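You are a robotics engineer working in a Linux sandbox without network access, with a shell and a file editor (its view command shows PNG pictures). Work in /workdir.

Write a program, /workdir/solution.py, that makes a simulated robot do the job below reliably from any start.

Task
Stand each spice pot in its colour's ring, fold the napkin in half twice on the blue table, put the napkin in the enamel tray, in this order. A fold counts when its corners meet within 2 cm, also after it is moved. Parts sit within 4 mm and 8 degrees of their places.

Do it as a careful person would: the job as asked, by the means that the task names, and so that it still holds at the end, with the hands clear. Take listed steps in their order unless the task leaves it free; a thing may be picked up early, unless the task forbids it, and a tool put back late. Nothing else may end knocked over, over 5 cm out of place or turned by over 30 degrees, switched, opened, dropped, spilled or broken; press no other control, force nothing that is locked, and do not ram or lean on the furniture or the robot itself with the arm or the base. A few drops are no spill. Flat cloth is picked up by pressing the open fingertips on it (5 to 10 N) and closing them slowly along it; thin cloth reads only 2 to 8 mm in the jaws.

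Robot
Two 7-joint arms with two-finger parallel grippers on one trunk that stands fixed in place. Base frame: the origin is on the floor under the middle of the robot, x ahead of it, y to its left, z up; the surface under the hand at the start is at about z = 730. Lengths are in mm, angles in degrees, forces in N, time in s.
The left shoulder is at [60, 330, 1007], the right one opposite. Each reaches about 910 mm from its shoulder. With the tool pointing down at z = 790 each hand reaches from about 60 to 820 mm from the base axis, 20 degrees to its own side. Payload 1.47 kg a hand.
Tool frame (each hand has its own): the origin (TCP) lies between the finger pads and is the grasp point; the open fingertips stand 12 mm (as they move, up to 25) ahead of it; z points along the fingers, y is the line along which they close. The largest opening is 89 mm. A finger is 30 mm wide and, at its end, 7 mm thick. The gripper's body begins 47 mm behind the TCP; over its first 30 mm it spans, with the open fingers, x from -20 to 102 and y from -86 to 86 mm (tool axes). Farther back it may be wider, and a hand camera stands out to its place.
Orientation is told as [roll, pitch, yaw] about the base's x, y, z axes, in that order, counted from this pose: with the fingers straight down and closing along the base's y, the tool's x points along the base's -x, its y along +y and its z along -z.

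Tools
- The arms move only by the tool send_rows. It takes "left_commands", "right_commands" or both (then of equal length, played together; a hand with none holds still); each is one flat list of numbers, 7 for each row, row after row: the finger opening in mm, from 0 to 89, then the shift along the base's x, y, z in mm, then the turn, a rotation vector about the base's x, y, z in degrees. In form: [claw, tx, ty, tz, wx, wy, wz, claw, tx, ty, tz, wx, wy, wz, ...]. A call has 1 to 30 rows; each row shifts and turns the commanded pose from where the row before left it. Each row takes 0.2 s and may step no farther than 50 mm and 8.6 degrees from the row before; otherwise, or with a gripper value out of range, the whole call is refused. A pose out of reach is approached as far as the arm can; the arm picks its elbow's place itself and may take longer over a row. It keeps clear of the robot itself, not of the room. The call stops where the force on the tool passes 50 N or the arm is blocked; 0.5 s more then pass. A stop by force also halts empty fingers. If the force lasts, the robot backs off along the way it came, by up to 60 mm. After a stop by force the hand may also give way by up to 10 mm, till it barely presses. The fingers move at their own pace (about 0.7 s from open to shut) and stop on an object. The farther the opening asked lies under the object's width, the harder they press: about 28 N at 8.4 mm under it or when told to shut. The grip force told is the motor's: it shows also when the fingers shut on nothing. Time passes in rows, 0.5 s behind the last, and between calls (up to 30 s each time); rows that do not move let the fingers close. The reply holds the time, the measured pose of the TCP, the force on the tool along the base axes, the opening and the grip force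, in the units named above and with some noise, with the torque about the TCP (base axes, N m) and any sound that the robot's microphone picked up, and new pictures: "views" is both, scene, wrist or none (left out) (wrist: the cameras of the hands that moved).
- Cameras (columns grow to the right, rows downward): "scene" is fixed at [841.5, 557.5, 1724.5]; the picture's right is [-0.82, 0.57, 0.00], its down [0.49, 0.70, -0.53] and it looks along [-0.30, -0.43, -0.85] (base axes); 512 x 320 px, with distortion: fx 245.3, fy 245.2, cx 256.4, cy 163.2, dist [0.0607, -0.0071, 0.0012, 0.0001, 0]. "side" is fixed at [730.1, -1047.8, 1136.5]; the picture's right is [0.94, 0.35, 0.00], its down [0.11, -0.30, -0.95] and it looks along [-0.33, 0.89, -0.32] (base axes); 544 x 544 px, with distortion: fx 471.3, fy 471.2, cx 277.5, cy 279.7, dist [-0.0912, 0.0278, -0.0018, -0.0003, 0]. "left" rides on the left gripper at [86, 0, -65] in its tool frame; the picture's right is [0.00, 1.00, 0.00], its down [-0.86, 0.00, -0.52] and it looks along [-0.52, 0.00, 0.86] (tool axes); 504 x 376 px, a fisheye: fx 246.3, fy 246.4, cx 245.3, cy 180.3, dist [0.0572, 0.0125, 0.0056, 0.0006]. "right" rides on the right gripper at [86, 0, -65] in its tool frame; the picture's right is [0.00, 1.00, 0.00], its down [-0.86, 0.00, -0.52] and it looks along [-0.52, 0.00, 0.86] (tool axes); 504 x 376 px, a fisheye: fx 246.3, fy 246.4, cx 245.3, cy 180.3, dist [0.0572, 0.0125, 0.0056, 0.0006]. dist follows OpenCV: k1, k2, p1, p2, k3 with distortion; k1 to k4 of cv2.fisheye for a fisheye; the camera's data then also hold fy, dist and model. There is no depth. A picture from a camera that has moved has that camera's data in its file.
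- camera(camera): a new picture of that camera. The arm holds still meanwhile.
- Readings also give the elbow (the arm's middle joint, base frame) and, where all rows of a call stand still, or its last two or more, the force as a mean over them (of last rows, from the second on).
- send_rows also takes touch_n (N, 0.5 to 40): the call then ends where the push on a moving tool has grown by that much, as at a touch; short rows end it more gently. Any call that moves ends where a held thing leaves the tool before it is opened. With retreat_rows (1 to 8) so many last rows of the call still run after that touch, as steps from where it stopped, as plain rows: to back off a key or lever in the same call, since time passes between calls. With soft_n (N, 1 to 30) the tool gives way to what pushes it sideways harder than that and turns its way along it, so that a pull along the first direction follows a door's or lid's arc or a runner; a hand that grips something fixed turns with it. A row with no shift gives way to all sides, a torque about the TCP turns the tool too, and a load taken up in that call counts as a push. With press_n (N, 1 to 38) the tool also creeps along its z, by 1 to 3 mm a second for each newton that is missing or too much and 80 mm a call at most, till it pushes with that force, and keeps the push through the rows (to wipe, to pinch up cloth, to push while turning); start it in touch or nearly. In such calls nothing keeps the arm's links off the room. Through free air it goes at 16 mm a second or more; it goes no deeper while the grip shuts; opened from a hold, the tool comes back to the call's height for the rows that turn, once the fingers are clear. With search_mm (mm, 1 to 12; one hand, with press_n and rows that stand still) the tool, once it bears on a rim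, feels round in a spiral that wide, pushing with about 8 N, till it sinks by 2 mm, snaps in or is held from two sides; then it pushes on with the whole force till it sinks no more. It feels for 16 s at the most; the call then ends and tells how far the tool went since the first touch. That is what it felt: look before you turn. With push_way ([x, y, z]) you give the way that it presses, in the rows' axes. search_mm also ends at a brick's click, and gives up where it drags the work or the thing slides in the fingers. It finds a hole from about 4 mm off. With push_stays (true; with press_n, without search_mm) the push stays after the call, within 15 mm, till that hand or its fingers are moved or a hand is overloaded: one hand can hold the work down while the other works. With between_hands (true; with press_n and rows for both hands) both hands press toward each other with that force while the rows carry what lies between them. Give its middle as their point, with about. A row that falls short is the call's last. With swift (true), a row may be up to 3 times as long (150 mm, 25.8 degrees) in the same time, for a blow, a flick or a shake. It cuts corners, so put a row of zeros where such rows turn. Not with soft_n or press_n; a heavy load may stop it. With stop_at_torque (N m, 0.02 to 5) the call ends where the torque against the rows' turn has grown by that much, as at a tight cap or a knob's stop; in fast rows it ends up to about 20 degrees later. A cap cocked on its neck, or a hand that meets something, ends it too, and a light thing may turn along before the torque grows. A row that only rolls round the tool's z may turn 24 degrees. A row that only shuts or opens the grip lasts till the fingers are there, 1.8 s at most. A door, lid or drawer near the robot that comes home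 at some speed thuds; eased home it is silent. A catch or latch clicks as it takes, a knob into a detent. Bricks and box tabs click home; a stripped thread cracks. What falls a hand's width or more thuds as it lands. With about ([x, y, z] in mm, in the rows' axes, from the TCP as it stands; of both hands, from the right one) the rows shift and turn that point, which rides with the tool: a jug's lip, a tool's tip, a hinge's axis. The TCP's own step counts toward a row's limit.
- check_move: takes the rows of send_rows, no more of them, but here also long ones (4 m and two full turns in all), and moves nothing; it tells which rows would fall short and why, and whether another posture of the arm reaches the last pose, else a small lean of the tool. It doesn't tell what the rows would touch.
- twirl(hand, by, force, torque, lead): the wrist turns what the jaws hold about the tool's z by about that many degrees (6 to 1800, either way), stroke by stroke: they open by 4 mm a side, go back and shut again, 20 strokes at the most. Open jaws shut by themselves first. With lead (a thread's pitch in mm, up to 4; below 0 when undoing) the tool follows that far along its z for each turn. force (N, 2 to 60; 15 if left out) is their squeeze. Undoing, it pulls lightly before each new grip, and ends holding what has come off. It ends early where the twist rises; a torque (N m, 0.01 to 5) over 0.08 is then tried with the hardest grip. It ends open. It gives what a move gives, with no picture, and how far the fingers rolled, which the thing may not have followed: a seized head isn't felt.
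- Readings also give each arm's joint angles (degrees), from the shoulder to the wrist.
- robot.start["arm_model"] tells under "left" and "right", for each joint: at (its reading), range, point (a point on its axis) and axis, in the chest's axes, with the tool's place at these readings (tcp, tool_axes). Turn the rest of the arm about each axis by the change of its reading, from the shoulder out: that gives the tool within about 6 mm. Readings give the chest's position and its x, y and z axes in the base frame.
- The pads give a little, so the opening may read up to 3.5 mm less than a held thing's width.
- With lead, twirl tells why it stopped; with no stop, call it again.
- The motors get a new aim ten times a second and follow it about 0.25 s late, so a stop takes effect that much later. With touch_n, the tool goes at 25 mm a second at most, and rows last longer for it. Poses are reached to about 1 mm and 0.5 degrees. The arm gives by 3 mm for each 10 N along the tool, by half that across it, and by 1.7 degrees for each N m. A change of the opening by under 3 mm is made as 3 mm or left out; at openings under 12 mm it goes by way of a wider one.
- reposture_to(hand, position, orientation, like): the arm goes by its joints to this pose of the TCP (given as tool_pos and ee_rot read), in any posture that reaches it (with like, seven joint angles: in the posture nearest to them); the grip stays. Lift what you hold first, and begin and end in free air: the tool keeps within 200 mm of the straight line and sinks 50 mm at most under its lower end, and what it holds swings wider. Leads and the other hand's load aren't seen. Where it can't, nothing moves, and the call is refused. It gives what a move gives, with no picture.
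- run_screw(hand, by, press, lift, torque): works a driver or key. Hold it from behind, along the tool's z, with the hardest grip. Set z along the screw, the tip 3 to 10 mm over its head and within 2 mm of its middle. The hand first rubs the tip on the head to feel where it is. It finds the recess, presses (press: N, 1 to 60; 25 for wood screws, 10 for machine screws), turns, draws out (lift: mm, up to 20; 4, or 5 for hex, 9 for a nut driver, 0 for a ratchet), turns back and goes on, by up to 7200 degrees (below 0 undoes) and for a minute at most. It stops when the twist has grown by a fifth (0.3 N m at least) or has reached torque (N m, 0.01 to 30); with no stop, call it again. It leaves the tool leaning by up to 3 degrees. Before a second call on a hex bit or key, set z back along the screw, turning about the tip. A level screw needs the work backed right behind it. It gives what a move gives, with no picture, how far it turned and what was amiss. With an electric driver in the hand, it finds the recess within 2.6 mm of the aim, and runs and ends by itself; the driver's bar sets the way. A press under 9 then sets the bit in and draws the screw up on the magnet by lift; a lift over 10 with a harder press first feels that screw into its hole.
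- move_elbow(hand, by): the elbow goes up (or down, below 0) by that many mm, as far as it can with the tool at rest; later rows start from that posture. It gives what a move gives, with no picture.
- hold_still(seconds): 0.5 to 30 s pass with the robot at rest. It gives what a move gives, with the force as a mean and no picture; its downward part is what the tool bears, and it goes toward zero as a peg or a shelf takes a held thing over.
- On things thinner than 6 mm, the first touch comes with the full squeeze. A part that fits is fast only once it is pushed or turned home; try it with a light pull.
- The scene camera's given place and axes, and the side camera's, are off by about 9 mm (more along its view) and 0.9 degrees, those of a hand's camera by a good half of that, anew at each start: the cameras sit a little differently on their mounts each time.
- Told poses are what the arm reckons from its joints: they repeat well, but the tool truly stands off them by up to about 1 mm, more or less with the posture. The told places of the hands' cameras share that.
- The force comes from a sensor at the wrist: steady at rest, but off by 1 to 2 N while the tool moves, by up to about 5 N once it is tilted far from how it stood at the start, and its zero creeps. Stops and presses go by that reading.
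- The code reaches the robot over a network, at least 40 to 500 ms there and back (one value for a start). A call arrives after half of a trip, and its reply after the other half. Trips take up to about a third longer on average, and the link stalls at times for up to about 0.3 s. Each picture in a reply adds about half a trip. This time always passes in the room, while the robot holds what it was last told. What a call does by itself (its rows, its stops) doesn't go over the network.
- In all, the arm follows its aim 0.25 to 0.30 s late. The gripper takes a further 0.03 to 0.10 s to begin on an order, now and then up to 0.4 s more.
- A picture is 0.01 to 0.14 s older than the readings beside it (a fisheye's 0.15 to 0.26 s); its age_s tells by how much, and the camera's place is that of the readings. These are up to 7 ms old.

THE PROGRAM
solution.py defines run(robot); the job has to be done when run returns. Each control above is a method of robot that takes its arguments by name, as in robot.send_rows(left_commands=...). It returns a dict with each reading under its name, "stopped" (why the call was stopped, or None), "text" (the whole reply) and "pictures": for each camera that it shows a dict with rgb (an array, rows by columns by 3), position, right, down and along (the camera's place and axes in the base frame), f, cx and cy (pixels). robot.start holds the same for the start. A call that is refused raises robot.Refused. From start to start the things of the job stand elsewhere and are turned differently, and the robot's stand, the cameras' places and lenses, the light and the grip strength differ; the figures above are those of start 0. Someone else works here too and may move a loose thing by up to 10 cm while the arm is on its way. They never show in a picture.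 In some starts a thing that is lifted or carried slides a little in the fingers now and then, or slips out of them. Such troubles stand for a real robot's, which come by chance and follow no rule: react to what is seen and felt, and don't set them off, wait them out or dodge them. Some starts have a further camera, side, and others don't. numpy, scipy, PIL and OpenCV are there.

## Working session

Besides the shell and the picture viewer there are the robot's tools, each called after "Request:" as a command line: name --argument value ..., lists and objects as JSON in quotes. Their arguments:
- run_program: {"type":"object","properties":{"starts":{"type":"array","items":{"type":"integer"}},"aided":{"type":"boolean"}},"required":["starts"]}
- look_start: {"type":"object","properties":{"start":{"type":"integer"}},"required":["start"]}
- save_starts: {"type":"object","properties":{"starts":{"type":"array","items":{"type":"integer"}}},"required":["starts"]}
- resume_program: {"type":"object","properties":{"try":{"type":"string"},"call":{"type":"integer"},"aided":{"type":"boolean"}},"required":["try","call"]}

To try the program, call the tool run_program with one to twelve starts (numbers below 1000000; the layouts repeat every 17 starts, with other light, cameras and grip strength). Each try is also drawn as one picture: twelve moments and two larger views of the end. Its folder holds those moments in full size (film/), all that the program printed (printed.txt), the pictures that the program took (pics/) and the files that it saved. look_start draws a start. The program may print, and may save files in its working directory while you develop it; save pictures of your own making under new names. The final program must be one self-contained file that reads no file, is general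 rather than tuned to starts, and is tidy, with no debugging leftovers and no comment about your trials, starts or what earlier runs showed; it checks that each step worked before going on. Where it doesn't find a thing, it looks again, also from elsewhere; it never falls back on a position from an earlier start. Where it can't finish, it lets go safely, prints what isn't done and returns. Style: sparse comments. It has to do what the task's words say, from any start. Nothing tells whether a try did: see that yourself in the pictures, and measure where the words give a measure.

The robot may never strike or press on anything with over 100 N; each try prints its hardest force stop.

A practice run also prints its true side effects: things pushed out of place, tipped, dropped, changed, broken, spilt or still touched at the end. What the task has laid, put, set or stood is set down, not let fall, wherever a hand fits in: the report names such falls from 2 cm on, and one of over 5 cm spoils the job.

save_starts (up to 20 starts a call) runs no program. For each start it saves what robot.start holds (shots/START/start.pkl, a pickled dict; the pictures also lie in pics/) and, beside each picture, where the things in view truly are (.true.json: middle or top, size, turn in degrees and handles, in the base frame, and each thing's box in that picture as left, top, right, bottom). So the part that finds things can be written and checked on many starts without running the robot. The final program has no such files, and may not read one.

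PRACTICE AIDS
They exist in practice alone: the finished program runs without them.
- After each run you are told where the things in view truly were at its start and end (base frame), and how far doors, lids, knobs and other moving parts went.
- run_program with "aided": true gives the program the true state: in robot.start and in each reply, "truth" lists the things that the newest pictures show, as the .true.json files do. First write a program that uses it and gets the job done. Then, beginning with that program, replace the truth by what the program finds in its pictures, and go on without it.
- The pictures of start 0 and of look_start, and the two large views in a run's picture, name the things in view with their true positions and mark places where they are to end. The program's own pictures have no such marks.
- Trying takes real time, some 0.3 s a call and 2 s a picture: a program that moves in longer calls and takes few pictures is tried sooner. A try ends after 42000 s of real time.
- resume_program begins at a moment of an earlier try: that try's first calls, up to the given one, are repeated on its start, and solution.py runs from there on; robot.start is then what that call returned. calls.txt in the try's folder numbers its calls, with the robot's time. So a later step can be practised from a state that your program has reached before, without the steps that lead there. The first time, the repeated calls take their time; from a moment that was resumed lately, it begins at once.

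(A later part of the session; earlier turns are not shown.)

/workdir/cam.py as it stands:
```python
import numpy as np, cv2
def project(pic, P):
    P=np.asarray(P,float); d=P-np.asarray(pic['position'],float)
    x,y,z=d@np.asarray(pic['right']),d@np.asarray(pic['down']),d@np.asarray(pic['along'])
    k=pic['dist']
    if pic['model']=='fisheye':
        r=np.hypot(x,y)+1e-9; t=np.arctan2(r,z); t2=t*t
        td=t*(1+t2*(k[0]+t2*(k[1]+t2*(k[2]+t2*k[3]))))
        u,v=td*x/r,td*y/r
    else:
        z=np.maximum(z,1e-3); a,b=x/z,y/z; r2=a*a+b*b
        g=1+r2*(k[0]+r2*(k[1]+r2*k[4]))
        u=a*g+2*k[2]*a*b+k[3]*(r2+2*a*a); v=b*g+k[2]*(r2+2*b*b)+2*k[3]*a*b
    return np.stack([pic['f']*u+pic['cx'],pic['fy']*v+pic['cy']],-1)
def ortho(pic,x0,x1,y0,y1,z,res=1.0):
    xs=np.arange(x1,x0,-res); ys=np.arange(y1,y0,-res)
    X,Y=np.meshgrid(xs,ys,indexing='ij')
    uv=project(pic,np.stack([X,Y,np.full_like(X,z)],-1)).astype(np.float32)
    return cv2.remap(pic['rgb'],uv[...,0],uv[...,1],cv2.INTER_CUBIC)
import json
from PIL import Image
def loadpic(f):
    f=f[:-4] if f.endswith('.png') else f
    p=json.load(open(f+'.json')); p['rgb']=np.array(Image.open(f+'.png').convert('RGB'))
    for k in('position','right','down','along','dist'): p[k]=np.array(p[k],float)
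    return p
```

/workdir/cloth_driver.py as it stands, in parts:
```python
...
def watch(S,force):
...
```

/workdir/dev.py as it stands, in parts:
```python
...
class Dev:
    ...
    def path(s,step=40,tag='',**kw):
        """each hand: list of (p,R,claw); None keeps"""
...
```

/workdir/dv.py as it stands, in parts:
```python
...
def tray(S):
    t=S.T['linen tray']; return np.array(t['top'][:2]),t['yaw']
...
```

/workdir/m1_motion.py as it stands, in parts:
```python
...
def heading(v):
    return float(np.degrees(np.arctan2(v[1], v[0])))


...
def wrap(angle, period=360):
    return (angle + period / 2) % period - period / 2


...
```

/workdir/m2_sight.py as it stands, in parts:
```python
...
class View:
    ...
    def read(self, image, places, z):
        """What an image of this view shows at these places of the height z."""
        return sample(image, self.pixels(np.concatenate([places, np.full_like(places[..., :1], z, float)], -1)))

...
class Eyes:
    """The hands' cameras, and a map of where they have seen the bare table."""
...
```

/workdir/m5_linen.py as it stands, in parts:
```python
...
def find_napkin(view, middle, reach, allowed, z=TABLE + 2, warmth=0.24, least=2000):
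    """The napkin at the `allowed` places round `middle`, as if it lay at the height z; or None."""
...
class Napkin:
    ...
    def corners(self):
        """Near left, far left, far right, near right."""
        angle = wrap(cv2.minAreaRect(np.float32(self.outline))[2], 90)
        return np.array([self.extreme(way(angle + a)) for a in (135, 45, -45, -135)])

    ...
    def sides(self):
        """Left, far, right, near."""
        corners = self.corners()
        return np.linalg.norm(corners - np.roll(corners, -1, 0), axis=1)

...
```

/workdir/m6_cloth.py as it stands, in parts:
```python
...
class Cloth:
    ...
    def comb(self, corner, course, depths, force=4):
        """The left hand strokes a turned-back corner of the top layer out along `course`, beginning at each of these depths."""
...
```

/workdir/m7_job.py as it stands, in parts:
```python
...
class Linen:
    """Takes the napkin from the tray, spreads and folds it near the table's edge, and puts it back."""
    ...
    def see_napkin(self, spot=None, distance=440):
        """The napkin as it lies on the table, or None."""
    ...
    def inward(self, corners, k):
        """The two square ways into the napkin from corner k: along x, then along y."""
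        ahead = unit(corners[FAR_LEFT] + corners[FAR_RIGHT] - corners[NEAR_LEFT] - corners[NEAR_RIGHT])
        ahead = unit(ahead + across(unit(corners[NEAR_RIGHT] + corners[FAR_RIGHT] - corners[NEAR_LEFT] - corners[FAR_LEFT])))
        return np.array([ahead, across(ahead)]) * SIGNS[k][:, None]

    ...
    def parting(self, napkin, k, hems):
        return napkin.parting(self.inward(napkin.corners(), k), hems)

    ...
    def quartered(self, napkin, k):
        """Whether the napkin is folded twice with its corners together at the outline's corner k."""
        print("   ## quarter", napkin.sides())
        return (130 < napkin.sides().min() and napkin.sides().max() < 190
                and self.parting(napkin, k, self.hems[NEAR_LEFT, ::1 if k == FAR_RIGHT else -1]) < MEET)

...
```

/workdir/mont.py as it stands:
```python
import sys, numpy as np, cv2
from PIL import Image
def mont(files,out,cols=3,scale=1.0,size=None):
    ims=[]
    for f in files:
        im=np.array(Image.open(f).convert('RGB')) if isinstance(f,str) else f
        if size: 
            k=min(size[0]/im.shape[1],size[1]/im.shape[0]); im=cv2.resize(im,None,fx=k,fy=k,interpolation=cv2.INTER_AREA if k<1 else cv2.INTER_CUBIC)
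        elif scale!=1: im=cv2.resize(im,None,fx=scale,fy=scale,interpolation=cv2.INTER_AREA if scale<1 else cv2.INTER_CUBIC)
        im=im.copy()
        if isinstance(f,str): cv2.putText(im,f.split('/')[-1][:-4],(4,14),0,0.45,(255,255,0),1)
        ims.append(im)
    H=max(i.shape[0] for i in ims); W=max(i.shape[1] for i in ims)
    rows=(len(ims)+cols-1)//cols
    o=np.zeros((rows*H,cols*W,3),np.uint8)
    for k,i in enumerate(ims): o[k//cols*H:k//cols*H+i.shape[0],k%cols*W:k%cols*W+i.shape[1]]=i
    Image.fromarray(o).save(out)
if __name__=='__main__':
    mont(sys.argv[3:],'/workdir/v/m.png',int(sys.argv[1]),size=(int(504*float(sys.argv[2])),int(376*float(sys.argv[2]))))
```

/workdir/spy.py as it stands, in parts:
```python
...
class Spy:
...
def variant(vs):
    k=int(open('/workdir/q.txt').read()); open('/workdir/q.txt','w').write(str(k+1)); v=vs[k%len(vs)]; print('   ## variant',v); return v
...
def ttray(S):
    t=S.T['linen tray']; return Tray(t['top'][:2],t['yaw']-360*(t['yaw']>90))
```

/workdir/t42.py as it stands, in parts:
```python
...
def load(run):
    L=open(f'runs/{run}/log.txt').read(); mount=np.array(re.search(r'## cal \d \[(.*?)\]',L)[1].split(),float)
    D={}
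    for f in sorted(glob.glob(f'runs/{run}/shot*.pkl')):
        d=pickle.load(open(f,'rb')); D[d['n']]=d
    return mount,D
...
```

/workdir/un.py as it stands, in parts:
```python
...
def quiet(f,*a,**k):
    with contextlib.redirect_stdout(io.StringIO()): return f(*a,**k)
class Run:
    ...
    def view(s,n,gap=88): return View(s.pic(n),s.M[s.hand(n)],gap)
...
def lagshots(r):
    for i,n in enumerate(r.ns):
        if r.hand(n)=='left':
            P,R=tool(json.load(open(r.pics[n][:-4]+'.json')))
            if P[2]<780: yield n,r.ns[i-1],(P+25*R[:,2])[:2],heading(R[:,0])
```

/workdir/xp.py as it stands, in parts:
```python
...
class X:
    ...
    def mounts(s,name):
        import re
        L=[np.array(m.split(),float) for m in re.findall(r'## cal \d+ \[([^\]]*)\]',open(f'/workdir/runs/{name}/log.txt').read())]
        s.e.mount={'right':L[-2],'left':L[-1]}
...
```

```bash
cd /workdir && cat spy.py cloth_driver.py un.py t44.py qa.sh lg.sh; cat m1_motion.py
```

```text
import sys,time,glob,json,numpy as np
src=''.join(open(f).read()+'\n\n' for f in sorted(glob.glob('/workdir/m[0-9]_*.py')))
exec(compile(src,'lib','exec'))
np.set_printoptions(precision=1,suppress=True,linewidth=200)
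class Spy:
    def __init__(s,robot,path='log.txt'):
        s.r=robot; s.start=robot.start; s.Refused=robot.Refused; s.T={}; s.take(robot.start); sys.stdout=open(path,'w',buffering=1); s.n=0; s.t0=time.time(); s.k=0; s.watch=False; s.joints=False
    def take(s,r):
        for t in r.get('truth',[]): s.T[t['name']]=t
    def __getattr__(s,name):
        f=getattr(s.r,name)
        def call(**kw):
            t=time.time(); s.n+=1
            if s.watch and name=='send_rows': kw['views']='scene'
            try: r=f(**kw)
            except s.Refused as e: print(s.n,name,'REFUSED',str(e)[:200]); raise
            s.take(r)
            if r.get('pictures') and s.T and kw.get('views')!='scene':
                s.k+=1; import pickle; pickle.dump({'pics':r['pictures'],'truth':dict(s.T),'n':s.n},open(f'shot{s.k:03d}.pkl','wb'))
            if 'left_tool_pos' in r:
                hs=[h for h in('left','right') if h+'_commands' in kw or kw.get('hand')==h]
                o=' '.join(f'{k}={v}' for k,v in kw.items() if k in('press_n','touch_n','search_mm'))
                print(s.n,name[:4],o,f"{time.time()-t:.0f}s t{r['t']:.0f}",(r['stopped'] or '')[:60],*[f"|{h[0]} {np.round(r[h+'_tool_pos']).astype(int)} y{r[h+'_ee_rot'][2]:.0f} F{np.round(r[h+'_contact_force']).astype(int)} gap{r[h+'_finger_gap']} g{r[h+'_gripper_force']:.0f}"+(f" T{np.round(np.array(r[h+'_wrist_torque'])*1000).astype(int)}" if name=='send_rows' else '')+(f" q{np.round(r[h+'_joint angles']).astype(int)} e{r[h+'_elbow'][1]:.0f}" if name!='send_rows' or s.joints else '') for h in hs])
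                for l in r['text'].split('\n'):
                    if not l.startswith(('stopped in','t:','left_','right_','chest','left joints','right joints')): print('     >',l[:200])
                if s.watch and name=='send_rows': print('      W',np.array(s.T['napkin']['own_corners']).astype(int).tolist())
            else: print(s.n,name,kw)
            return r
        return call
    def nap(s,tag=''):
        t=s.T['napkin']; C=np.array(t['own_corners']); D=np.linalg.norm(C[:,None]-C,axis=2)
        print('   NAP',tag,f'#{s.n}',C.astype(int).tolist(),t['lies_open'],t['top_z'],'d',[int(D[a,b]) for a,b in((0,1),(1,2),(2,3),(3,0),(0,2),(1,3))]); return C
    def offs(s,pairs,tag=''):
        C=np.array(s.T['napkin']['own_corners']); print('   ## offs',tag,f'#{s.n}',[(C[a]-C[b]).round().astype(int).tolist() for a,b in pairs],'max',round(np.linalg.norm(C[:,None]-C,axis=2).max()))
def variant(vs):
    k=int(open('/workdir/q.txt').read()); open('/workdir/q.txt','w').write(str(k+1)); v=vs[k%len(vs)]; print('   ## variant',v); return v
def shot(g,c,z=1060):
    g.rest('right'); g.rise(['left']); g.grip(['left'],88); a=0 if c[0]<480 else 130
    if not g.swing('left',at(np.array(c)+way(a)*150,z),facing(a)): print('   ## look failed')
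    return g.robot.camera(camera='left')['pictures']['left']
def ttray(S):
    t=S.T['linen tray']; return Tray(t['top'][:2],t['yaw']-360*(t['yaw']>90))
import sys,os,traceback; sys.path.insert(0,'/workdir')
import spy
from spy import *
def watch(S,force):
    P=[(0,3),(1,3),(2,3)]
    def after(name,pairs):
        f=getattr(Linen,name)
        def g(*a,**k):
            try: return f(*a,**k)
            finally: S.offs(pairs,name) if pairs else S.nap()
        setattr(Linen,name,g)
    after('see_napkin',None); after('spread',[(1,0),(2,3)]); after('square_up',[(1,0),(2,3)]); after('see_half',[(1,0),(2,3)]); after('quartered',P); after('return_tray',P)
    q=Linen.quartered
    def qq(s,n,k):
        r=q(s,n,k)
        if k in force: force.remove(k); return False
        return r
    Linen.quartered=qq
def run(robot):
    S=Spy(robot); n=int(os.getcwd().split('start')[-1]); watch(S,{5:[FAR_RIGHT],6:[NEAR_RIGHT]}.get(n//100,[]))
    if n<1000: Spices.stand_pots=Spices.check=lambda s:None
    try: spy.run(S)
    except Exception: print('   ## Error',traceback.format_exc())
from spy import *
import os,pickle,io,contextlib
from cam import loadpic,ortho
from mont import mont
def quiet(f,*a,**k):
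    with contextlib.redirect_stdout(io.StringIO()): return f(*a,**k)
class Run:
    def __init__(s,name):
        s.d='runs/'+name; s.name=name
        s.pics={int(os.path.basename(f)[:-4].split('_')[0]):f for f in sorted(glob.glob(s.d+'/pics/*t.png')) if '/000_' not in f}
        s.ns=sorted(s.pics); f=s.d+'/mounts.pkl'
        if not os.path.exists(f):
            M={}; R=[]; L=[]
            for n in s.ns[:16]:
                h=s.hand(n)
                if h=='right' and L: break
                v=View(loadpic(s.pics[n]),np.zeros(6),88); e=empty_stand(v)
                if e: (R if h=='right' else L).append((v,e[0])); col=e[1] if len(R)==1 and not L else col
            M['right'],st,_=calibrate(*zip(*R[1:])); M['left'],_,_=calibrate(*zip(*L),fixed=st); M['stand']=st; M['colours']=col
            pickle.dump(M,open(f,'wb'))
        s.M=pickle.load(open(f,'rb'))
    def hand(s,n): return 'left' if 'left' in os.path.basename(s.pics[n]) else 'right'
    def pic(s,n): return loadpic(s.pics[n])
    def view(s,n,gap=88): return View(s.pic(n),s.M[s.hand(n)],gap)
def tool(p):
    R=np.array([p[k] for k in('right','down','along')],float).T@np.array([[0,1,0],[-0.857,0,-0.515],[-0.515,0,0.857]]); return np.array(p['position'])-R@CAMERA,R
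def lagshots(r):
    for i,n in enumerate(r.ns):
        if r.hand(n)=='left':
            P,R=tool(json.load(open(r.pics[n][:-4]+'.json')))
            if P[2]<780: yield n,r.ns[i-1],(P+25*R[:,2])[:2],heading(R[:,0])
from un import *
ims=[]
for k in sys.argv[1:]:
    r=Run(k); ls=list(lagshots(r)); print(k,[(n,t.round().tolist()) for n,_,t,_ in ls])
    grp=[ls[0]]
    for l in ls[1:]:
        if l[0]-grp[-1][0]<12: grp.append(l)
    def o(n,c,half=125,px=300,z=734):
        im=ortho(r.pic(n),c[0]-half,c[0]+half,c[1]-half,c[1]+half,z,2*half/px).copy()[:px,:px]; cv2.putText(im,f'{k[-4:]} #{n}',(5,15),0,0.5,(255,255,0),1); return im
    def j(n):
        im=cv2.resize(r.pic(n)['rgb'][160:320,165:325],(300,300),interpolation=cv2.INTER_CUBIC); cv2.putText(im,f'#{n}',(5,15),0,0.5,(255,255,0),1); return im
    q=r.ns[r.ns.index(grp[-1][0])+1]; sc=[g for g in grp if abs(g[2][1]-grp[0][2][1])<50]
    ims+=[o(grp[0][1],grp[0][2]-[70,125],200),j(sc[-1][0]),j(grp[len(sc)][0]),j(grp[-1][0]),o(q,grp[-1][2]+[-70,40])]
    print('  after',r.ns[r.ns.index(q):][:10])
mont(ims,'v/m.png',5)
# qa.sh cols px run... : all quartered views
c=$1; px=$2; shift; shift; args=""; for r in "$@"; do for d in runs/${r}*; do n=$(grep "offs quartered" $d/log.txt | sed 's/.*#\([0-9]*\) \[\[.*/\1/' | uniq | paste -sd,); [ -n "$n" ] && args="$args ${d##*/}:$n"; done; done; python3 om.py 125 $px $c $args
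grep -E "${2:-##|Trouble|>|NAP}" runs/$1*/log.txt | sed 's/array//g; s/np.float64//g; s/np.float32//g; s/ q\[[^]]*\] e[-0-9]*//g; s/  */ /g' | grep -vE "## (stand|between|cal)" | cut -c1-${3:-150}
from functools import partial
from itertools import permutations

import numpy as np
import cv2
from scipy import ndimage as ndi
from scipy.optimize import least_squares, linear_sum_assignment
from scipy.spatial.transform import Rotation

HANDS = ("left", "right")
SIDE = {"left": 1, "right": -1}
DOWN = np.diag([-1.0, 1.0, -1.0])
UP = np.array([0.0, 0.0, 1.0])
STILL = [0] * 6
OPEN = 88
TABLE = 730
HIGH = TABLE + 160


class Trouble(Exception):
    pass


def norm(v):
    return float(np.linalg.norm(v))


def unit(v):
    return np.asarray(v, float) / (norm(v) + 1e-9)


def heading(v):
    return float(np.degrees(np.arctan2(v[1], v[0])))


def way(angle):
    return np.array([np.cos(np.radians(angle)), np.sin(np.radians(angle))])


def across(v):
    return np.array([-v[1], v[0]])


def wrap(angle, period=360):
    return (angle + period / 2) % period - period / 2


def at(xy, z):
    return np.array([xy[0], xy[1], z], float)


def turn(vector):
    return Rotation.from_rotvec(vector, degrees=True).as_matrix()


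def facing(angle, lean=0.0, toward=None):
    """Tool pointing down, its camera on the side `angle`, its fingertips leaning out `toward`."""
    toward = angle if toward is None else toward
    return turn(-lean * at(across(way(toward)), 0)) @ turn((angle + 180) * UP) @ DOWN


def reach_of_tips(opening):
    return float(np.interp(opening, [0, 20, 40, 60, 75, 89], [25, 26, 24.8, 21.7, 17.6, 12.5]))


def tips(xy, z, angle, opening=0, lean=0.0, toward=None):
    """Place, axes and opening of a hand whose fingertips stand at xy, z."""
    R = facing(angle, lean, toward)
    return at(xy, z) - R[:, 2] * reach_of_tips(opening), R, opening


def row(pose, goal):
    """The row that leads from one (place, axes, opening) to another."""
    return [goal[2], *(goal[0] - pose[0]), *Rotation.from_matrix(goal[1] @ pose[1].T).as_rotvec(degrees=True)]


def need(done, what):
    if not done:
        raise Trouble(what)


class Arm:
    def __init__(self, model, start):
        axes, chest = np.array(start["chest axes"], float), np.array(start["chest position"], float)
        self.zero, self.range = np.array(model["at"], float), np.array(model["range"], float)
        self.points = np.array(model["point"]) @ axes + chest
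        self.axes = np.array([unit(a) for a in np.array(model["axis"]) @ axes])
        self.tcp = np.array(model["tcp"]) @ axes + chest
        self.tool = (np.array(model["tool_axes"]) @ axes).T
        self.shoulder = self.points[1]

    def forward(self, q):
        R, t, points, axes = np.eye(3), np.zeros(3), [], []
        for point, axis, angle in zip(self.points, self.axes, q - self.zero):
            points.append(R @ point + t)
            axes.append(R @ axis)
            Q = cv2.Rodrigues(axes[-1] * np.radians(angle))[0]
            R, t = Q @ R, Q @ (t - points[-1]) + points[-1]
        return R @ self.tcp + t, R @ self.tool, np.array(points), np.array(axes)

    def posture(self, p, R, wrist=25, elbow=0):
        """Joint angles for this pose, or None: the last joint near `wrist`, the elbow `elbow` mm out to the left."""
        out = p - self.shoulder
        side = at(across(unit(out[:2])), 0)
        q = np.array([heading(out) * np.sign(self.axes[0, 2]), 10, 0, 100, 0, 70, 0.0])
        if elbow:
            q[:3] += [-60, 25, 60]
        _, now, _, axes = self.forward(q)
        q[6] = Rotation.from_matrix(R @ now.T).as_rotvec(degrees=True) @ axes[6]
        for _ in range(40):
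            x, now, points, axes = self.forward(q)
            if elbow:
                off, slope = elbow - (points[3] - self.shoulder) @ side, np.cross(axes[:3], points[3] - points[:3]) @ side
            else:
                off, slope = -200 * np.radians(q[2]), [0, 0, 200]
            error = np.r_[p - x, 200 * Rotation.from_matrix(R @ now.T).as_rotvec(), off]
            if norm(error) < 1:
                q[6] = wrap(q[6] - wrist) + wrist
                return q
            J = np.vstack([np.cross(axes, x - points).T, 200 * axes.T, np.r_[slope, 0, 0, 0, 0]])
            dq = np.degrees(J.T @ np.linalg.solve(J @ J.T + 200 * np.eye(7), error))
            q += dq * min(1, 20 / np.abs(dq).max())
            q[:6] = np.clip(q[:6], self.range[:6, 0] + 3, self.range[:6, 1] - 3)
            q[3] = max(q[3], 28)
        return None

    def reaches(self, p, R):
        q = self.posture(p, R, wrist=0)
        return q is not None and abs(q[6]) < 165


class Rig:
    def __init__(self, robot):
        self.robot, self.state = robot, robot.start
        self.arm = {h: Arm(robot.start["arm_model"][h], robot.start) for h in HANDS}
        self.claw = {h: OPEN if self.gap(h) > 80 else self.gap(h) * (self.gap(h) > 15) for h in HANDS}

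    def place(self, hand):
        return np.array(self.state[hand + "_tool_pos"], float)

    def axes(self, hand):
        return Rotation.from_euler("xyz", self.state[hand + "_ee_rot"], degrees=True).as_matrix() @ DOWN

    def gap(self, hand):
        return self.state[hand + "_finger_gap"]

    def force(self, hand):
        return np.array(self.state[hand + "_contact_force"], float)

    def joints(self, hand):
        return np.array(self.state[hand + "_joint angles"], float)

    def rows(self, rows, **options):
        """Plays rows; tells whether they all ran."""
        for hand, table in rows.items():
            table = np.array(table, float).reshape(-1, 7)
            self.claw[hand] = table[-1, 0]
            options[hand + "_commands"] = table.ravel().tolist()
        self.state = self.robot.send_rows(**options)
        return not self.state["stopped"] and "out of reach" not in self.state["text"]

    def move(self, paths, step=45, **options):
        """Each hand runs through its list of (place, axes, opening); what is left out stays."""
        now = {h: (self.place(h), self.axes(h), self.claw[h]) for h in paths}
        rows = {h: [] for h in paths}
        for goals in zip(*paths.values()):
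            legs = {}
            for hand, goal in zip(paths, goals):
                goal = [a if b is None else b for a, b in zip(now[hand], [*goal, None, None])]
                spin = Rotation.from_matrix(goal[1] @ now[hand][1].T).as_rotvec(degrees=True)
                legs[hand] = np.r_[np.asarray(goal[0], float) - now[hand][0], spin]
                now[hand] = goal
            n = int(np.ceil(max(max(norm(d[:3]) / step, norm(d[3:]) / 8, 1) for d in legs.values())))
            for hand, leg in legs.items():
                rows[hand] += [[now[hand][2], *(leg / n)]] * n
        count = len(next(iter(rows.values())))
        return all(self.rows({h: r[k:k + 30] for h, r in rows.items()}, **options) for k in range(0, count, 30))

    def go(self, hand, place=None, axes=None, opening=None, **options):
        return self.move({hand: [(place, axes, opening)]}, **options)

    def grip(self, hands, opening, **options):
        return self.rows({h: [[opening, 0, 0, 0, 0, 0, 0]] * 2 for h in hands}, **options)

    def swing(self, hand, place, axes, **manner):
        """Through free air to a pose, with the elbow up and the wrist unwound."""
        place = np.asarray(place, float)
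        q = self.arm[hand].posture(place, axes, **manner)
        if q is None:
            return False
        q[6] = np.clip(q[6], -172, 172)
        rot = Rotation.from_matrix(axes @ DOWN).as_euler("xyz", degrees=True)
        try:
            self.state = self.robot.reposture_to(
                hand=hand, position=place.tolist(), orientation=rot.tolist(), like=q.tolist())
        except self.robot.Refused:
            return False
        return not self.state["stopped"] and norm(self.place(hand) - place) < 8

    def fly(self, hand, place, axes):
        """Up, over and down to a pose."""
        for z in (HIGH, HIGH + 130):
            self.rise([hand], z)
            if self.swing(hand, at(place, max(place[2], HIGH)), axes):
                return place[2] >= HIGH or self.go(hand, place)
        return False

    def flies(self, hand, place, axes):
        return all(self.arm[hand].reaches(at(place, z), axes) for z in {max(place[2], HIGH), place[2]})

    def bearing(self, hand, xy):
        return heading(xy[:2] - self.arm[hand].shoulder[:2])

    def reaching(self, hand, xy, z, angle, opening=0):
        """Like tips, but leaning where the upright tool would be too far from the shoulder or too near."""
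        out = xy - self.arm[hand].shoulder[:2]
        upright = np.clip(norm(out), 190, np.interp(z, [735, 875, 1035, 1100], [705, 690, 640, 605]))
        return tips(xy, z, angle, opening, np.clip((norm(out) - upright) / 3.3, -20, 40), heading(out))

    def rise(self, hands, z=880):
        low = [h for h in hands if self.place(h)[2] < z - 5]
        return not low or self.move({h: [(at(self.place(h), z),)] for h in low})

    def rest(self, hand):
        """Out of the other hand's way."""
        goal = np.array([330, SIDE[hand] * 400, 1000.0])
        if norm(self.place(hand) - goal) > 30:
            self.rise([hand])
            if not self.swing(hand, goal, facing(SIDE[hand] * 90)):
                self.go(hand, goal)
```

```bash
cd /workdir && python3 t44.py 146_start2012 146_start2018 146_start2015 146_start2022; for s in 2012 2018 2015; do echo; cat runs/146_start$s/printed.txt | head -20; done; sed -n '345,353p' runs/146_start2012/calls.txt | cut -c1-150; sed -n '440,446p' runs/146_start2018/calls.txt | cut -c1-150
```

```text
146_start2012 [(328, [434.0, 172.0]), (331, [438.0, -72.0]), (334, [441.0, -65.0]), (336, [439.0, -86.0]), (338, [438.0, -80.0])]
  after [351, 355, 378, 402, 425, 448, 466, 468, 491, 514]
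146_start2018 [(424, [516.0, 171.0]), (427, [516.0, -76.0]), (429, [521.0, -71.0]), (431, [521.0, -78.0]), (580, [515.0, 166.0]), (586, [515.0, 167.0]), (589, [518.0, -71.0]), (592, [521.0, -63.0]), (594, [518.0, -69.0])]
  after [444, 448, 471, 485, 487, 489, 512, 535, 550, 572]
146_start2015 [(360, [436.0, 292.0]), (363, [435.0, 45.0]), (365, [437.0, 57.0])]
  after [379, 381, 391, 393, 408, 410, 415, 417, 427, 442]
146_start2022 [(403, [435.0, 163.0]), (406, [436.0, -84.0]), (408, [438.0, -79.0]), (410, [430.0, -72.0])]
  after [423, 425, 435, 437, 452, 454, 457, 467, 470]

Trouble: the second fold's corners do not meet
Trouble: a pinch caught no cloth
Trouble: the napkin does not lie flat
Trouble: the napkin could not be spread out
Trouble: the napkin could not be spread out
Not done: the napkin is not folded in the tray: the napkin could not be spread out

Trouble: the white pot slipped from the fingers
Trouble: a pinch caught no cloth
Trouble: the second fold's corners do not meet
Trouble: the fingers could not be set on the napkin
Done.

Trouble: the napkin's corners have drifted apart in the tray
Trouble: the fingers could not be set on the napkin
Trouble: the fingers could not be set on the napkin
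Trouble: a hand could not get over the napkin
Trouble: the fingers could not be set on the napkin
Trouble: a hand could not get over the napkin
Trouble: the fingers could not be set on the napkin
Trouble: the fingers could not be set on the napkin
Trouble: the fingers could not be set on the napkin
Trouble: the napkin could not be spread out
Not done: the napkin is not folded in the tray: the napkin could not be spread out
345 631.4 s send_rows
346 633.4 s send_rows
347 634.7 s send_rows
348 635.8 s send_rows
349 637.8 s reposture_to
350 638.9 s send_rows
351 640.5 s send_rows
352 641.4 s send_rows
353 644.0 s reposture_to
440 819.3 s send_rows
441 824.2 s send_rows
442 826.2 s send_rows
443 835.7 s send_rows
444 837.8 s send_rows
445 839.9 s send_rows
446 841.7 s send_rows
```

View /workdir/v/m.png

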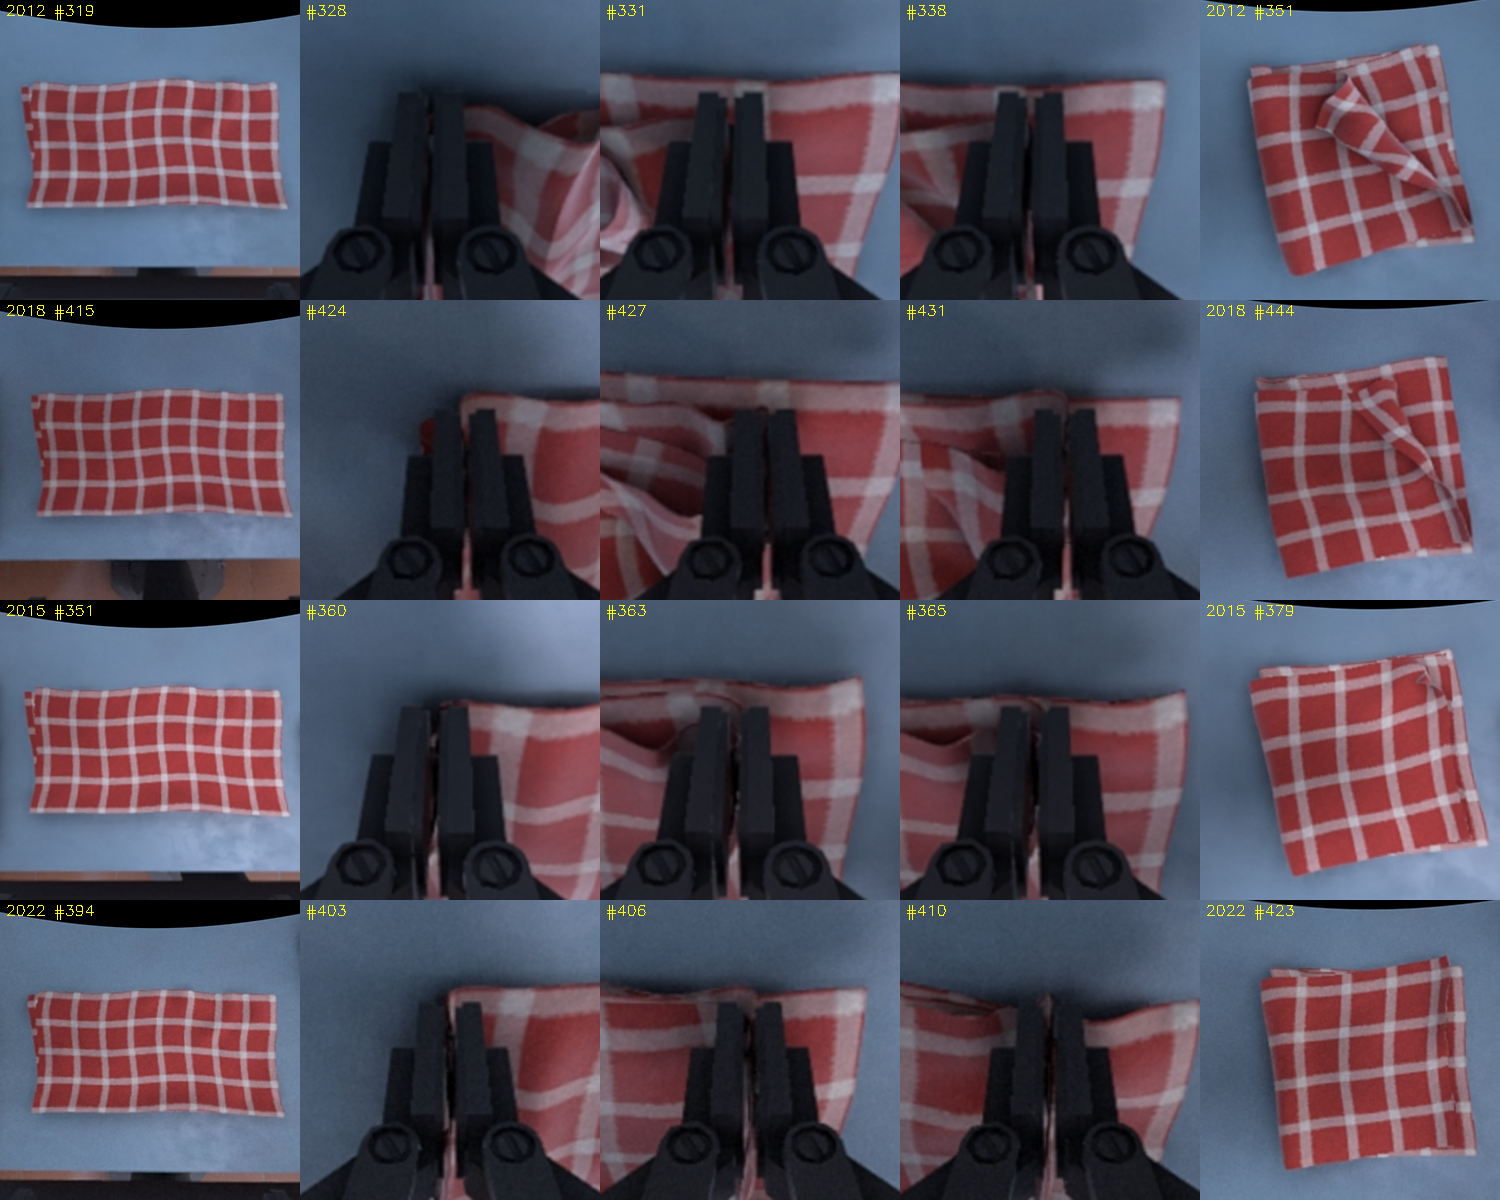

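```bash
cd /workdir && cat up.py | head -40; cat om.py; cat > t45.py <<'E'
from un import *
# replay hems and parting on the unaided runs
def linen(r):
    L=Linen.__new__(Linen); L.stand=r.M['stand'][:2]; return L
for k in sys.argv[1:]:
    r=Run(k); L=linen(r); ls=list(lagshots(r)); n0=ls[0][0]
    half=ls[0][1]; flat=r.ns[r.ns.index(half)-1]; c=ls[0][2]-[0,140]
    nap=find_napkin(r.view(flat),c,300,lambda p:(np.abs(p-c).max(-1)<215)&(p[...,0]>c[0]-190))
    quiet(L.see_hems,nap)
    grp=[ls[0]]
    for l in ls[1:]:
        if l[0]-grp[-1][0]<12: grp.append(l)
    q=r.ns[r.ns.index(grp[-1][0])+1]; c2=grp[-1][2]+[-70,40]
    n2=find_napkin(r.view(q),c2,300,lambda p:np.abs(p-c2).max(-1)<112)
    print(k,flat,round(nap.area,2),L.hems[0],q,n2.sides(),end=' '); print('      ->',round(L.parting(n2,FAR_RIGHT,L.hems[NEAR_LEFT])))
E
python3 t45.py $(cd runs; ls -d 146_*[0-9])
```

```text
# up.py cols scale run:n,n
import sys,glob
from mont import mont
fs=[]
for a in sys.argv[3:]:
    r,ns=a.split(':'); fs+=[glob.glob(f'runs/{r}/pics/{int(n):03d}_*t.png')[0] for n in ns.split(',')]
k=float(sys.argv[2]); mont(fs,'v/m.png',int(sys.argv[1]),size=(int(504*k),int(376*k)))
# om.py half px cols run:n[,n] ...
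import sys,glob,pickle,cv2,numpy as np
from mont import mont
from cam import ortho
half=float(sys.argv[1]); px=int(sys.argv[2]); cols=int(sys.argv[3]); ims=[]
for a in sys.argv[4:]:
    r,ns=a.split(':'); ns=[int(n) for n in ns.split(',')]
    for f in sorted(glob.glob(f'runs/{r}/shot*.pkl')):
        d=pickle.load(open(f,'rb')); T=d['truth']
        if d['n'] not in ns: continue
        for h,p in d['pics'].items():
            if h not in('left','right'): continue
            C=np.array(T['napkin']['own_corners']); c=np.array(T['napkin']['centre'])
            im=ortho(p,c[0]-half,c[0]+half,c[1]-half,c[1]+half,732,2*half/px).copy()
            for i,q in enumerate(C):
                u=(int((c[1]+half-q[1])*px/2/half),int((c[0]+half-q[0])*px/2/half)); cv2.circle(im,u,2,(0,255,0),-1); cv2.putText(im,str(i),(u[0]+3,u[1]),0,0.4,(0,255,0),1)
            cv2.putText(im,f"{r} #{d['n']}",(5,15),0,0.5,(255,255,0),1); ims.append(im)
mont(ims,'v/m.png',cols)
146_start2012 297 0.98 [15. 15.] 351 [181.4 160.9 171.4 159.9]    ## parting [-6.6 16.2] 10
      -> 40
146_start2013 317 0.97 [15. 15.] 364 [172.7 170.9 178.3 161.2]    ## parting [2.  1.1] 0
      -> 2
146_start2014 444 0.98 [15. 15.] 492 [170.9 169.9 181.4 165.7]    ## parting [2.2 1.8] 0
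      -> 3
146_start2015 328 0.97 [15. 15.] 379 [175.  171.7 170.8 159.6]    ## parting [-4.6  8.3] 2
      -> 8
146_start2016 310 0.97 [15. 15.] 359 [174.9 164.1 181.6 154.4]    ## parting [1.3 4.8] 0
      -> 5
146_start2017 311 0.98 [15. 15.] 361 [171.8 175.1 176.5 168.1]    ## parting [1.8 5.6] 0
      -> 6
146_start2018 393 0.99 [15. 15.] 444 [178.4 167.  174.3 166.7]    ## parting [29.2 -2.7] 18
      -> 40
146_start2019 295 0.98 [15. 15.] 347 [171.9 166.8 169.2 166.3]    ## parting [1.2 3.3] 0
      -> 4
146_start2020 366 0.98 [15. 15.] 421 [178.1 164.3 171.4 158.6]    ## parting [3.4 1.9] 0
      -> 4
146_start2021 480 0.98 [15. 15.] 529 [171.1 170.5 169.9 163.2]    ## parting [ 1.3 11. ] 0
      -> 11
146_start2022 372 0.98 [15. 15.] 423 [175.6 172.2 172.9 167.9]    ## parting [ 1.4 13.7] 0
      -> 14
146_start2023 336 0.98 [15. 15.] 383 [176.3 175.5 179.3 156.6]    ## parting [-0.4 19.5] 3
      -> 20
```

```bash
cd /workdir && cat > comb_driver.py <<'E'
import sys,os,re,pickle,traceback; sys.path.insert(0,'/workdir')
import spy
from spy import *
from cloth_driver import watch
def run(robot):
    S=Spy(robot); watch(S,[]); g=Rig(S); e=Eyes(g)
    v=variant([v for v in eval(open('/workdir/vs.txt').read()) if v['run'][3:] in os.getcwd()])
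    M=pickle.load(open(f"/workdir/runs/{v['run']}/mounts.pkl",'rb')); e.mount['right'],e.mount['left']=M['right'],M['left']
    for k,x in v.items():
        if k.isupper(): setattr(spy,k,x)
    try:
        S.camera(camera='scene')
        L=Linen(g,e,M['stand']); c=np.array(S.T['napkin']['centre'][:2]); L.edge,L.left,L.centre=c[0]-130,600,c+[70,80]
        L.tray=ttray(S); L.tray.angle=-180+wrap(L.tray.angle,90); L.hems=10+5*SIGNS*SIGNS[0]; L.done=1; L.side=1
        exec(open('/workdir/body.py').read(),{**globals(),**locals()})
    except Exception: print('   ## Error',traceback.format_exc())
E
cat > body.py <<'E'
def see():
    nap=L.see_napkin(np.array(S.T['napkin']['centre'][:2]),260); L.quartered(nap,2); return nap
for depths in v.get('comb',[]):
    C=see().corners(); iw=L.inward(C,2)
    L.cloth.comb(C[2]+v.get('back',8)*iw[0],heading(-iw[1])+v.get('angle',20),depths,v.get('force',4))
see()
E
cp comb_driver.py solution.py; echo "[dict(run='146_start2012',comb=[[145],[100],[58]],angle=25)]" > vs.txt; echo 0 > q.txt
```

```text
(no output)
```

Request:
resume_program --try "146_start2012" --call 351 --aided true

```text
start 2012: the program ran to its end; ended at 694 s after 34 calls; force stops 0; side effects: none; picture: runs/149_start2012/film.png
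truly, at the start (base frame, mm): spice stand middle [494.0, -321.0, 743.0], turned 5.0 degrees; salt pot middle [272.0, -456.0, 758.0], turned -80.0 degrees; pepper pot middle [495.0, -532.0, 758.0], turned 64.0 degrees; chilli pot middle [408.0, -513.0, 758.0], turned 58.0 degrees; turmeric pot middle [505.0, -459.0, 758.0], turned 19.0 degrees; coriander pot middle [735.0, -555.0, 758.0], turned 35.0 degrees; cumin pot middle [642.0, -549.0, 758.0], turned -63.0 degrees; ginger pot middle [464.0, -597.0, 758.0], turned 33.0 degrees; cloves pot middle [565.0, -655.0, 758.0], turned 108.0 degrees; napkin middle [565.0, 315.0, 749.0], its own corners [[544.0, 436.0, 735.0], [416.0, 271.0, 735.0], [561.0, 183.0, 735.0], [699.0, 355.0, 735.0]], 39% lying open; blue table top [640.0, -55.0, 730.0], turned -90.0 degrees; linen tray top [566.0, 313.0, 734.0], turned -121.0 degrees; enamel tray middle [566.0, 313.0, 742.0], turned -121.0 degrees; yellow t-shirt middle [730.0, -47.0, 763.0], its own corners (two of the hem, then the upper outer ends) [[677.0, -126.0, 732.0], [657.0, 49.0, 735.0], [725.0, 20.0, 731.0], [733.0, -69.0, 731.0]], the middle of its top edge [747.0, 17.0, 732.0], 18% lying open
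truly, at the end (base frame, mm): spice stand middle [494.0, -321.0, 743.0], turned 5.0 degrees; salt pot middle [548.0, -317.0, 770.0], turned -134.0 degrees; pepper pot middle [524.0, -276.0, 770.0], turned 55.0 degrees; chilli pot middle [477.0, -271.0, 770.0], turned 103.0 degrees; turmeric pot middle [444.0, -304.0, 770.0], turned 105.0 degrees; coriander pot middle [447.0, -350.0, 770.0], turned -5.0 degrees; cumin pot middle [486.0, -375.0, 770.0], turned -51.0 degrees; ginger pot middle [531.0, -361.0, 770.0], turned 110.0 degrees; cloves pot middle [494.0, -321.0, 770.0], turned 172.0 degrees; napkin middle [358.0, -40.0, 736.0], its own corners [[436.0, -198.0, 735.0], [442.0, -193.0, 731.0], [358.0, 127.0, 731.0], [442.0, 108.0, 731.0]], 43% lying open; blue table top [640.0, -55.0, 730.0], turned -90.0 degrees; linen tray top [344.0, 385.0, 734.0], turned 180.0 degrees
truly, parts that move: door lever turns from 0 (shut) to 40 (open) degrees: -0 at the start, -0 to -0 on the way, -0 at the end
```

```bash
cd /workdir; ./lg.sh 149 . 190; ./qa.sh 4 375 149
```

```text
 ## variant {'run': '146_start2012', 'comb': [[145], [100], [58]], 'angle': 25}
1 camera {'camera': 'scene'}
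2 send 2s t642 |l [281 172 890] y-90 F[1 0 0] gap87.6 g0 T[ 60 100 -10]
3 repo 3s t643 |l [261 38 905] y-180 F[0 0 0] gap87.6 g0
4 camera {'camera': 'left'}
 ## napkin ((0.41), np.True_, [[257, 181], [406, 187], [399, -125], [251, -114]])
 NAP #4 [[396, -112, 737], [400, -117, 731], [323, 194, 731], [407, 188, 731]] 0.42 761.0 d [8, 320, 84, 300, 314, 305]
 ## quarter [149. 312.3 147.9 294.9]
 ## offs quartered #4 [[-11, -300, 6], [-7, -305, 0], [-84, 6, 0]] max 320
5 send 5s t646 |l [333 8 806] y-156 F[0 0 0] gap13.6 g0 T[40 70 10]
6 send touch_n=10 6s t648 |l [331 8 762] y-156 F[1 0 0] gap13.6 g0 T[ 80 100 20]
7 send press_n=4 10s t649 |l [332 8 757] y-156 F[0 0 2] gap13.6 g0 T[30 80 10]
8 send press_n=4 33s t654 |l [344 -23 748] y-156 F[0 1 3] gap79.9 g1 T[30 90 0]
9 send 6s t656 |l [344 -22 826] y-156 F[0 0 0] gap79.7 g0 T[60 80 0]
10 send 2s t656 |l [344 -22 880] y-156 F[0 0 0] gap79.7 g0 T[80 70 0]
11 send 2s t658 |l [344 -22 880] y-156 F[0 0 0] gap87.6 g0 T[60 50 10]
12 send 2s t659 |l [344 -22 890] y-156 F[1 0 0] gap87.6 g0 T[ 60 100 0]
13 repo 3s t660 |l [263 31 905] y180 F[0 0 0] gap87.6 g0
14 camera {'camera': 'left'}
 ## napkin ((0.43), np.True_, [[255, 176], [409, 181], [402, -135], [256, -125]])
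 NAP #14 [[400, -123, 737], [407, -125, 731], [324, 192, 731], [410, 181, 731]] 0.44 764.0 d [9, 327, 86, 304, 324, 306]
 ## quarter [154.2 316.4 146.4 300.7]
 ## offs quartered #14 [[-10, -304, 6], [-3, -306, 0], [-86, 11, 0]] max 328
15 send 4s t662 |l [353 -44 806] y-155 F[0 0 0] gap14.0 g0 T[70 40 10]
16 send touch_n=10 5s t664 |l [353 -44 763] y-156 F[0 0 0] gap14.0 g0 T[60 70 10]
17 send press_n=4 7s t666 |l [353 -44 757] y-156 F[0 0 2] gap14.0 g0 T[60 60 0]
18 send press_n=4 34s t671 |l [366 -74 747] y-156 F[0 1 4] gap80.4 g1 T[40 70 20]
19 send 5s t672 |l [366 -74 826] y-156 F[ 0 -1 0] gap79.9 g0 T[150 0 10]
20 send 2s t673 |l [366 -73 879] y-156 F[1 0 0] gap79.9 g0 T[ 60 100 0]
21 send 2s t674 |l [366 -74 880] y-156 F[0 0 0] gap88.1 g0 T[70 80 0]
22 send 2s t675 |l [366 -74 889] y-156 F[0 0 0] gap88.1 g0 T[60 80 10]
23 repo 2s t677 |l [272 8 905] y180 F[0 0 0] gap88.1 g0
24 camera {'camera': 'left'}
 ## napkin ((0.44), np.True_, [[259, 154], [420, 156], [416, -162], [269, -152]])
 NAP #24 [[412, -148, 737], [420, -147, 731], [337, 173, 731], [421, 156, 731]] 0.44 766.0 d [10, 330, 85, 304, 329, 303]
 ## quarter [161.2 318.1 147.6 306.3]
 ## offs quartered #24 [[-9, -304, 6], [-1, -303, 0], [-84, 17, 0]] max 331
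25 send 3s t679 |l [ 384 -109 806] y-155 F[0 0 0] gap13.6 g0 T[20 90 10]
26 send touch_n=10 5s t681 |l [ 384 -109 762] y-155 F[1 0 0] gap13.6 g0 T[70 80 10]
27 send press_n=4 7s t683 |l [ 384 -109 758] y-155 F[0 0 2] gap13.6 g0 T[30 80 20]
28 send press_n=4 39s t688 |l [ 397 -139 748] y-155 F[0 1 4] gap80.4 g2 T[20 60 10]
29 send 6s t689 |l [ 397 -139 827] y-155 F[0 0 0] gap79.9 g0 T[70 60 10]
30 send 2s t690 |l [ 396 -138 879] y-155 F[ 0 0 -1] gap79.7 g0 T[60 70 0]
31 send 2s t692 |l [ 397 -138 880] y-155 F[1 0 0] gap88.1 g0 T[ 30 100 10]
32 send 1s t692 |l [ 397 -139 890] y-155 F[1 0 0] gap87.6 g0 T[ 40 110 10]
33 repo 3s t694 |l [291 -40 906] y180 F[0 0 0] gap88.1 g0
34 camera {'camera': 'left'}
 ## napkin ((0.44), np.True_, [[277, 108], [441, 108], [438, -210], [290, -202]])
 NAP #34 [[436, -198, 735], [442, -193, 731], [358, 127, 731], [442, 108, 731]] 0.43 767.0 d [8, 330, 86, 306, 334, 301]
 ## quarter [163.6 318.2 148.1 309.7]
 ## offs quartered #34 [[-6, -306, 4], [0, -301, 0], [-84, 19, 0]] max 334
```

View /workdir/v/m.png

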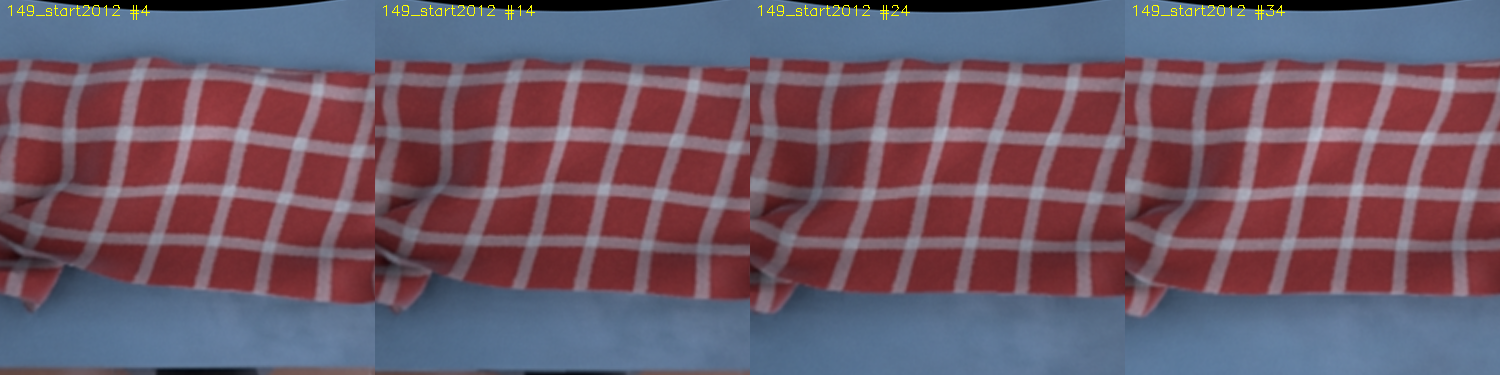

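```bash
cd /workdir && head -12 runs/146_start2012/calls.txt; grep -c camera runs/146_start2012/calls.txt; wc -l runs/146_start2012/calls.txt; ls runs/146_start2012/pics/*.png | sed 's/.*\///' | paste -sd' '; cat runs/146_start2012/pics/351_left.json | cut -c1-600; head -5 runs/149_start2012/calls.txt; tail -3 runs/149_start2012/calls.txt; tail -2 runs/148*/calls.txt; ls runs/148*
```

```text
1 5.2 s reposture_to
2 8.8 s reposture_to
3 8.9 s camera
4 11.0 s reposture_to
5 11.1 s camera
6 13.8 s reposture_to
7 14.6 s send_rows
8 14.7 s camera
9 15.8 s send_rows
10 18.4 s reposture_to
11 19.3 s send_rows
12 19.4 s camera
103
923 runs/146_start2012/calls.txt
000_left.png 000_right.png 000_scene.png 000_side.png 004_right.png 007_right.png 010_right.png 015_right.png 020_right.png 023_right.png 026_right.png 030_left.png 032_left.png 035_left.png 037_left.png 041_right.png 044_right.png 046_right.png 048_right.png 051_right.png 053_right.png 057_right.png 061_right.png 066_right.png 073_right.png 077_right.png 081_right.png 086_right.png 093_right.png 097_right.png 100_right.png 105_right.png 112_right.png 116_right.png 119_right.png 124_right.png 131_right.png 134_right.png 138_right.png 142_right.png 149_right.png 153_right.png 156_right.png 161_right.png 167_right.png 171_right.png 174_right.png 179_right.png 185_right.png 189_right.png 192_right.png 196_right.png 203_right.png 205_right.png 209_left.png 211_left.png 213_left.png 215_left.png 217_left.png 220_left.png 231_left.png 255_left.png 279_left.png 295_left.png 297_left.png 319_left.png 328_left.png 331_left.png 334_left.png 336_left.png 338_left.png 351_left.png 355_left.png 378_left.png 402_left.png 425_left.png 448_left.png 466_left.png 468_left.png 491_left.png 514_left.png 516_left.png 531_left.png 546_left.png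 560_left.png 564_left.png 587_left.png 610_left.png 633_left.png 655_left.png 657_left.png 680_left.png 703_left.png 726_left.png 748_left.png 773_left.png 796_left.png 818_left.png 841_left.png 864_left.png 886_left.png 909_left.png 931_left.png 954_left.png 975_left.png 987_left.png 990_right.png
{"position": [365.9, -33.6, 989.6], "right": [0.002, -1.0, -0.0014], "down": [-0.9611, -0.0023, 0.276], "along": [-0.276, 0.0008, -0.9611], "f": 246.3, "cx": 245.3, "cy": 180.3, "fy": 246.4, "dist": [0.0572, 0.0125, 0.0056, 0.0006], "model": "fisheye", "age_s": 0.21}
1 5.2 s reposture_to
2 8.8 s reposture_to
3 8.9 s camera
4 11.0 s reposture_to
5 11.1 s camera
383 692.4 s send_rows
384 694.0 s reposture_to
385 694.1 s camera
306 566.4 s reposture_to
307 566.6 s camera
calls.txt
film
film.png
log.txt
pics
printed.txt
shot001.pkl
shot002.pkl
solution.py
```

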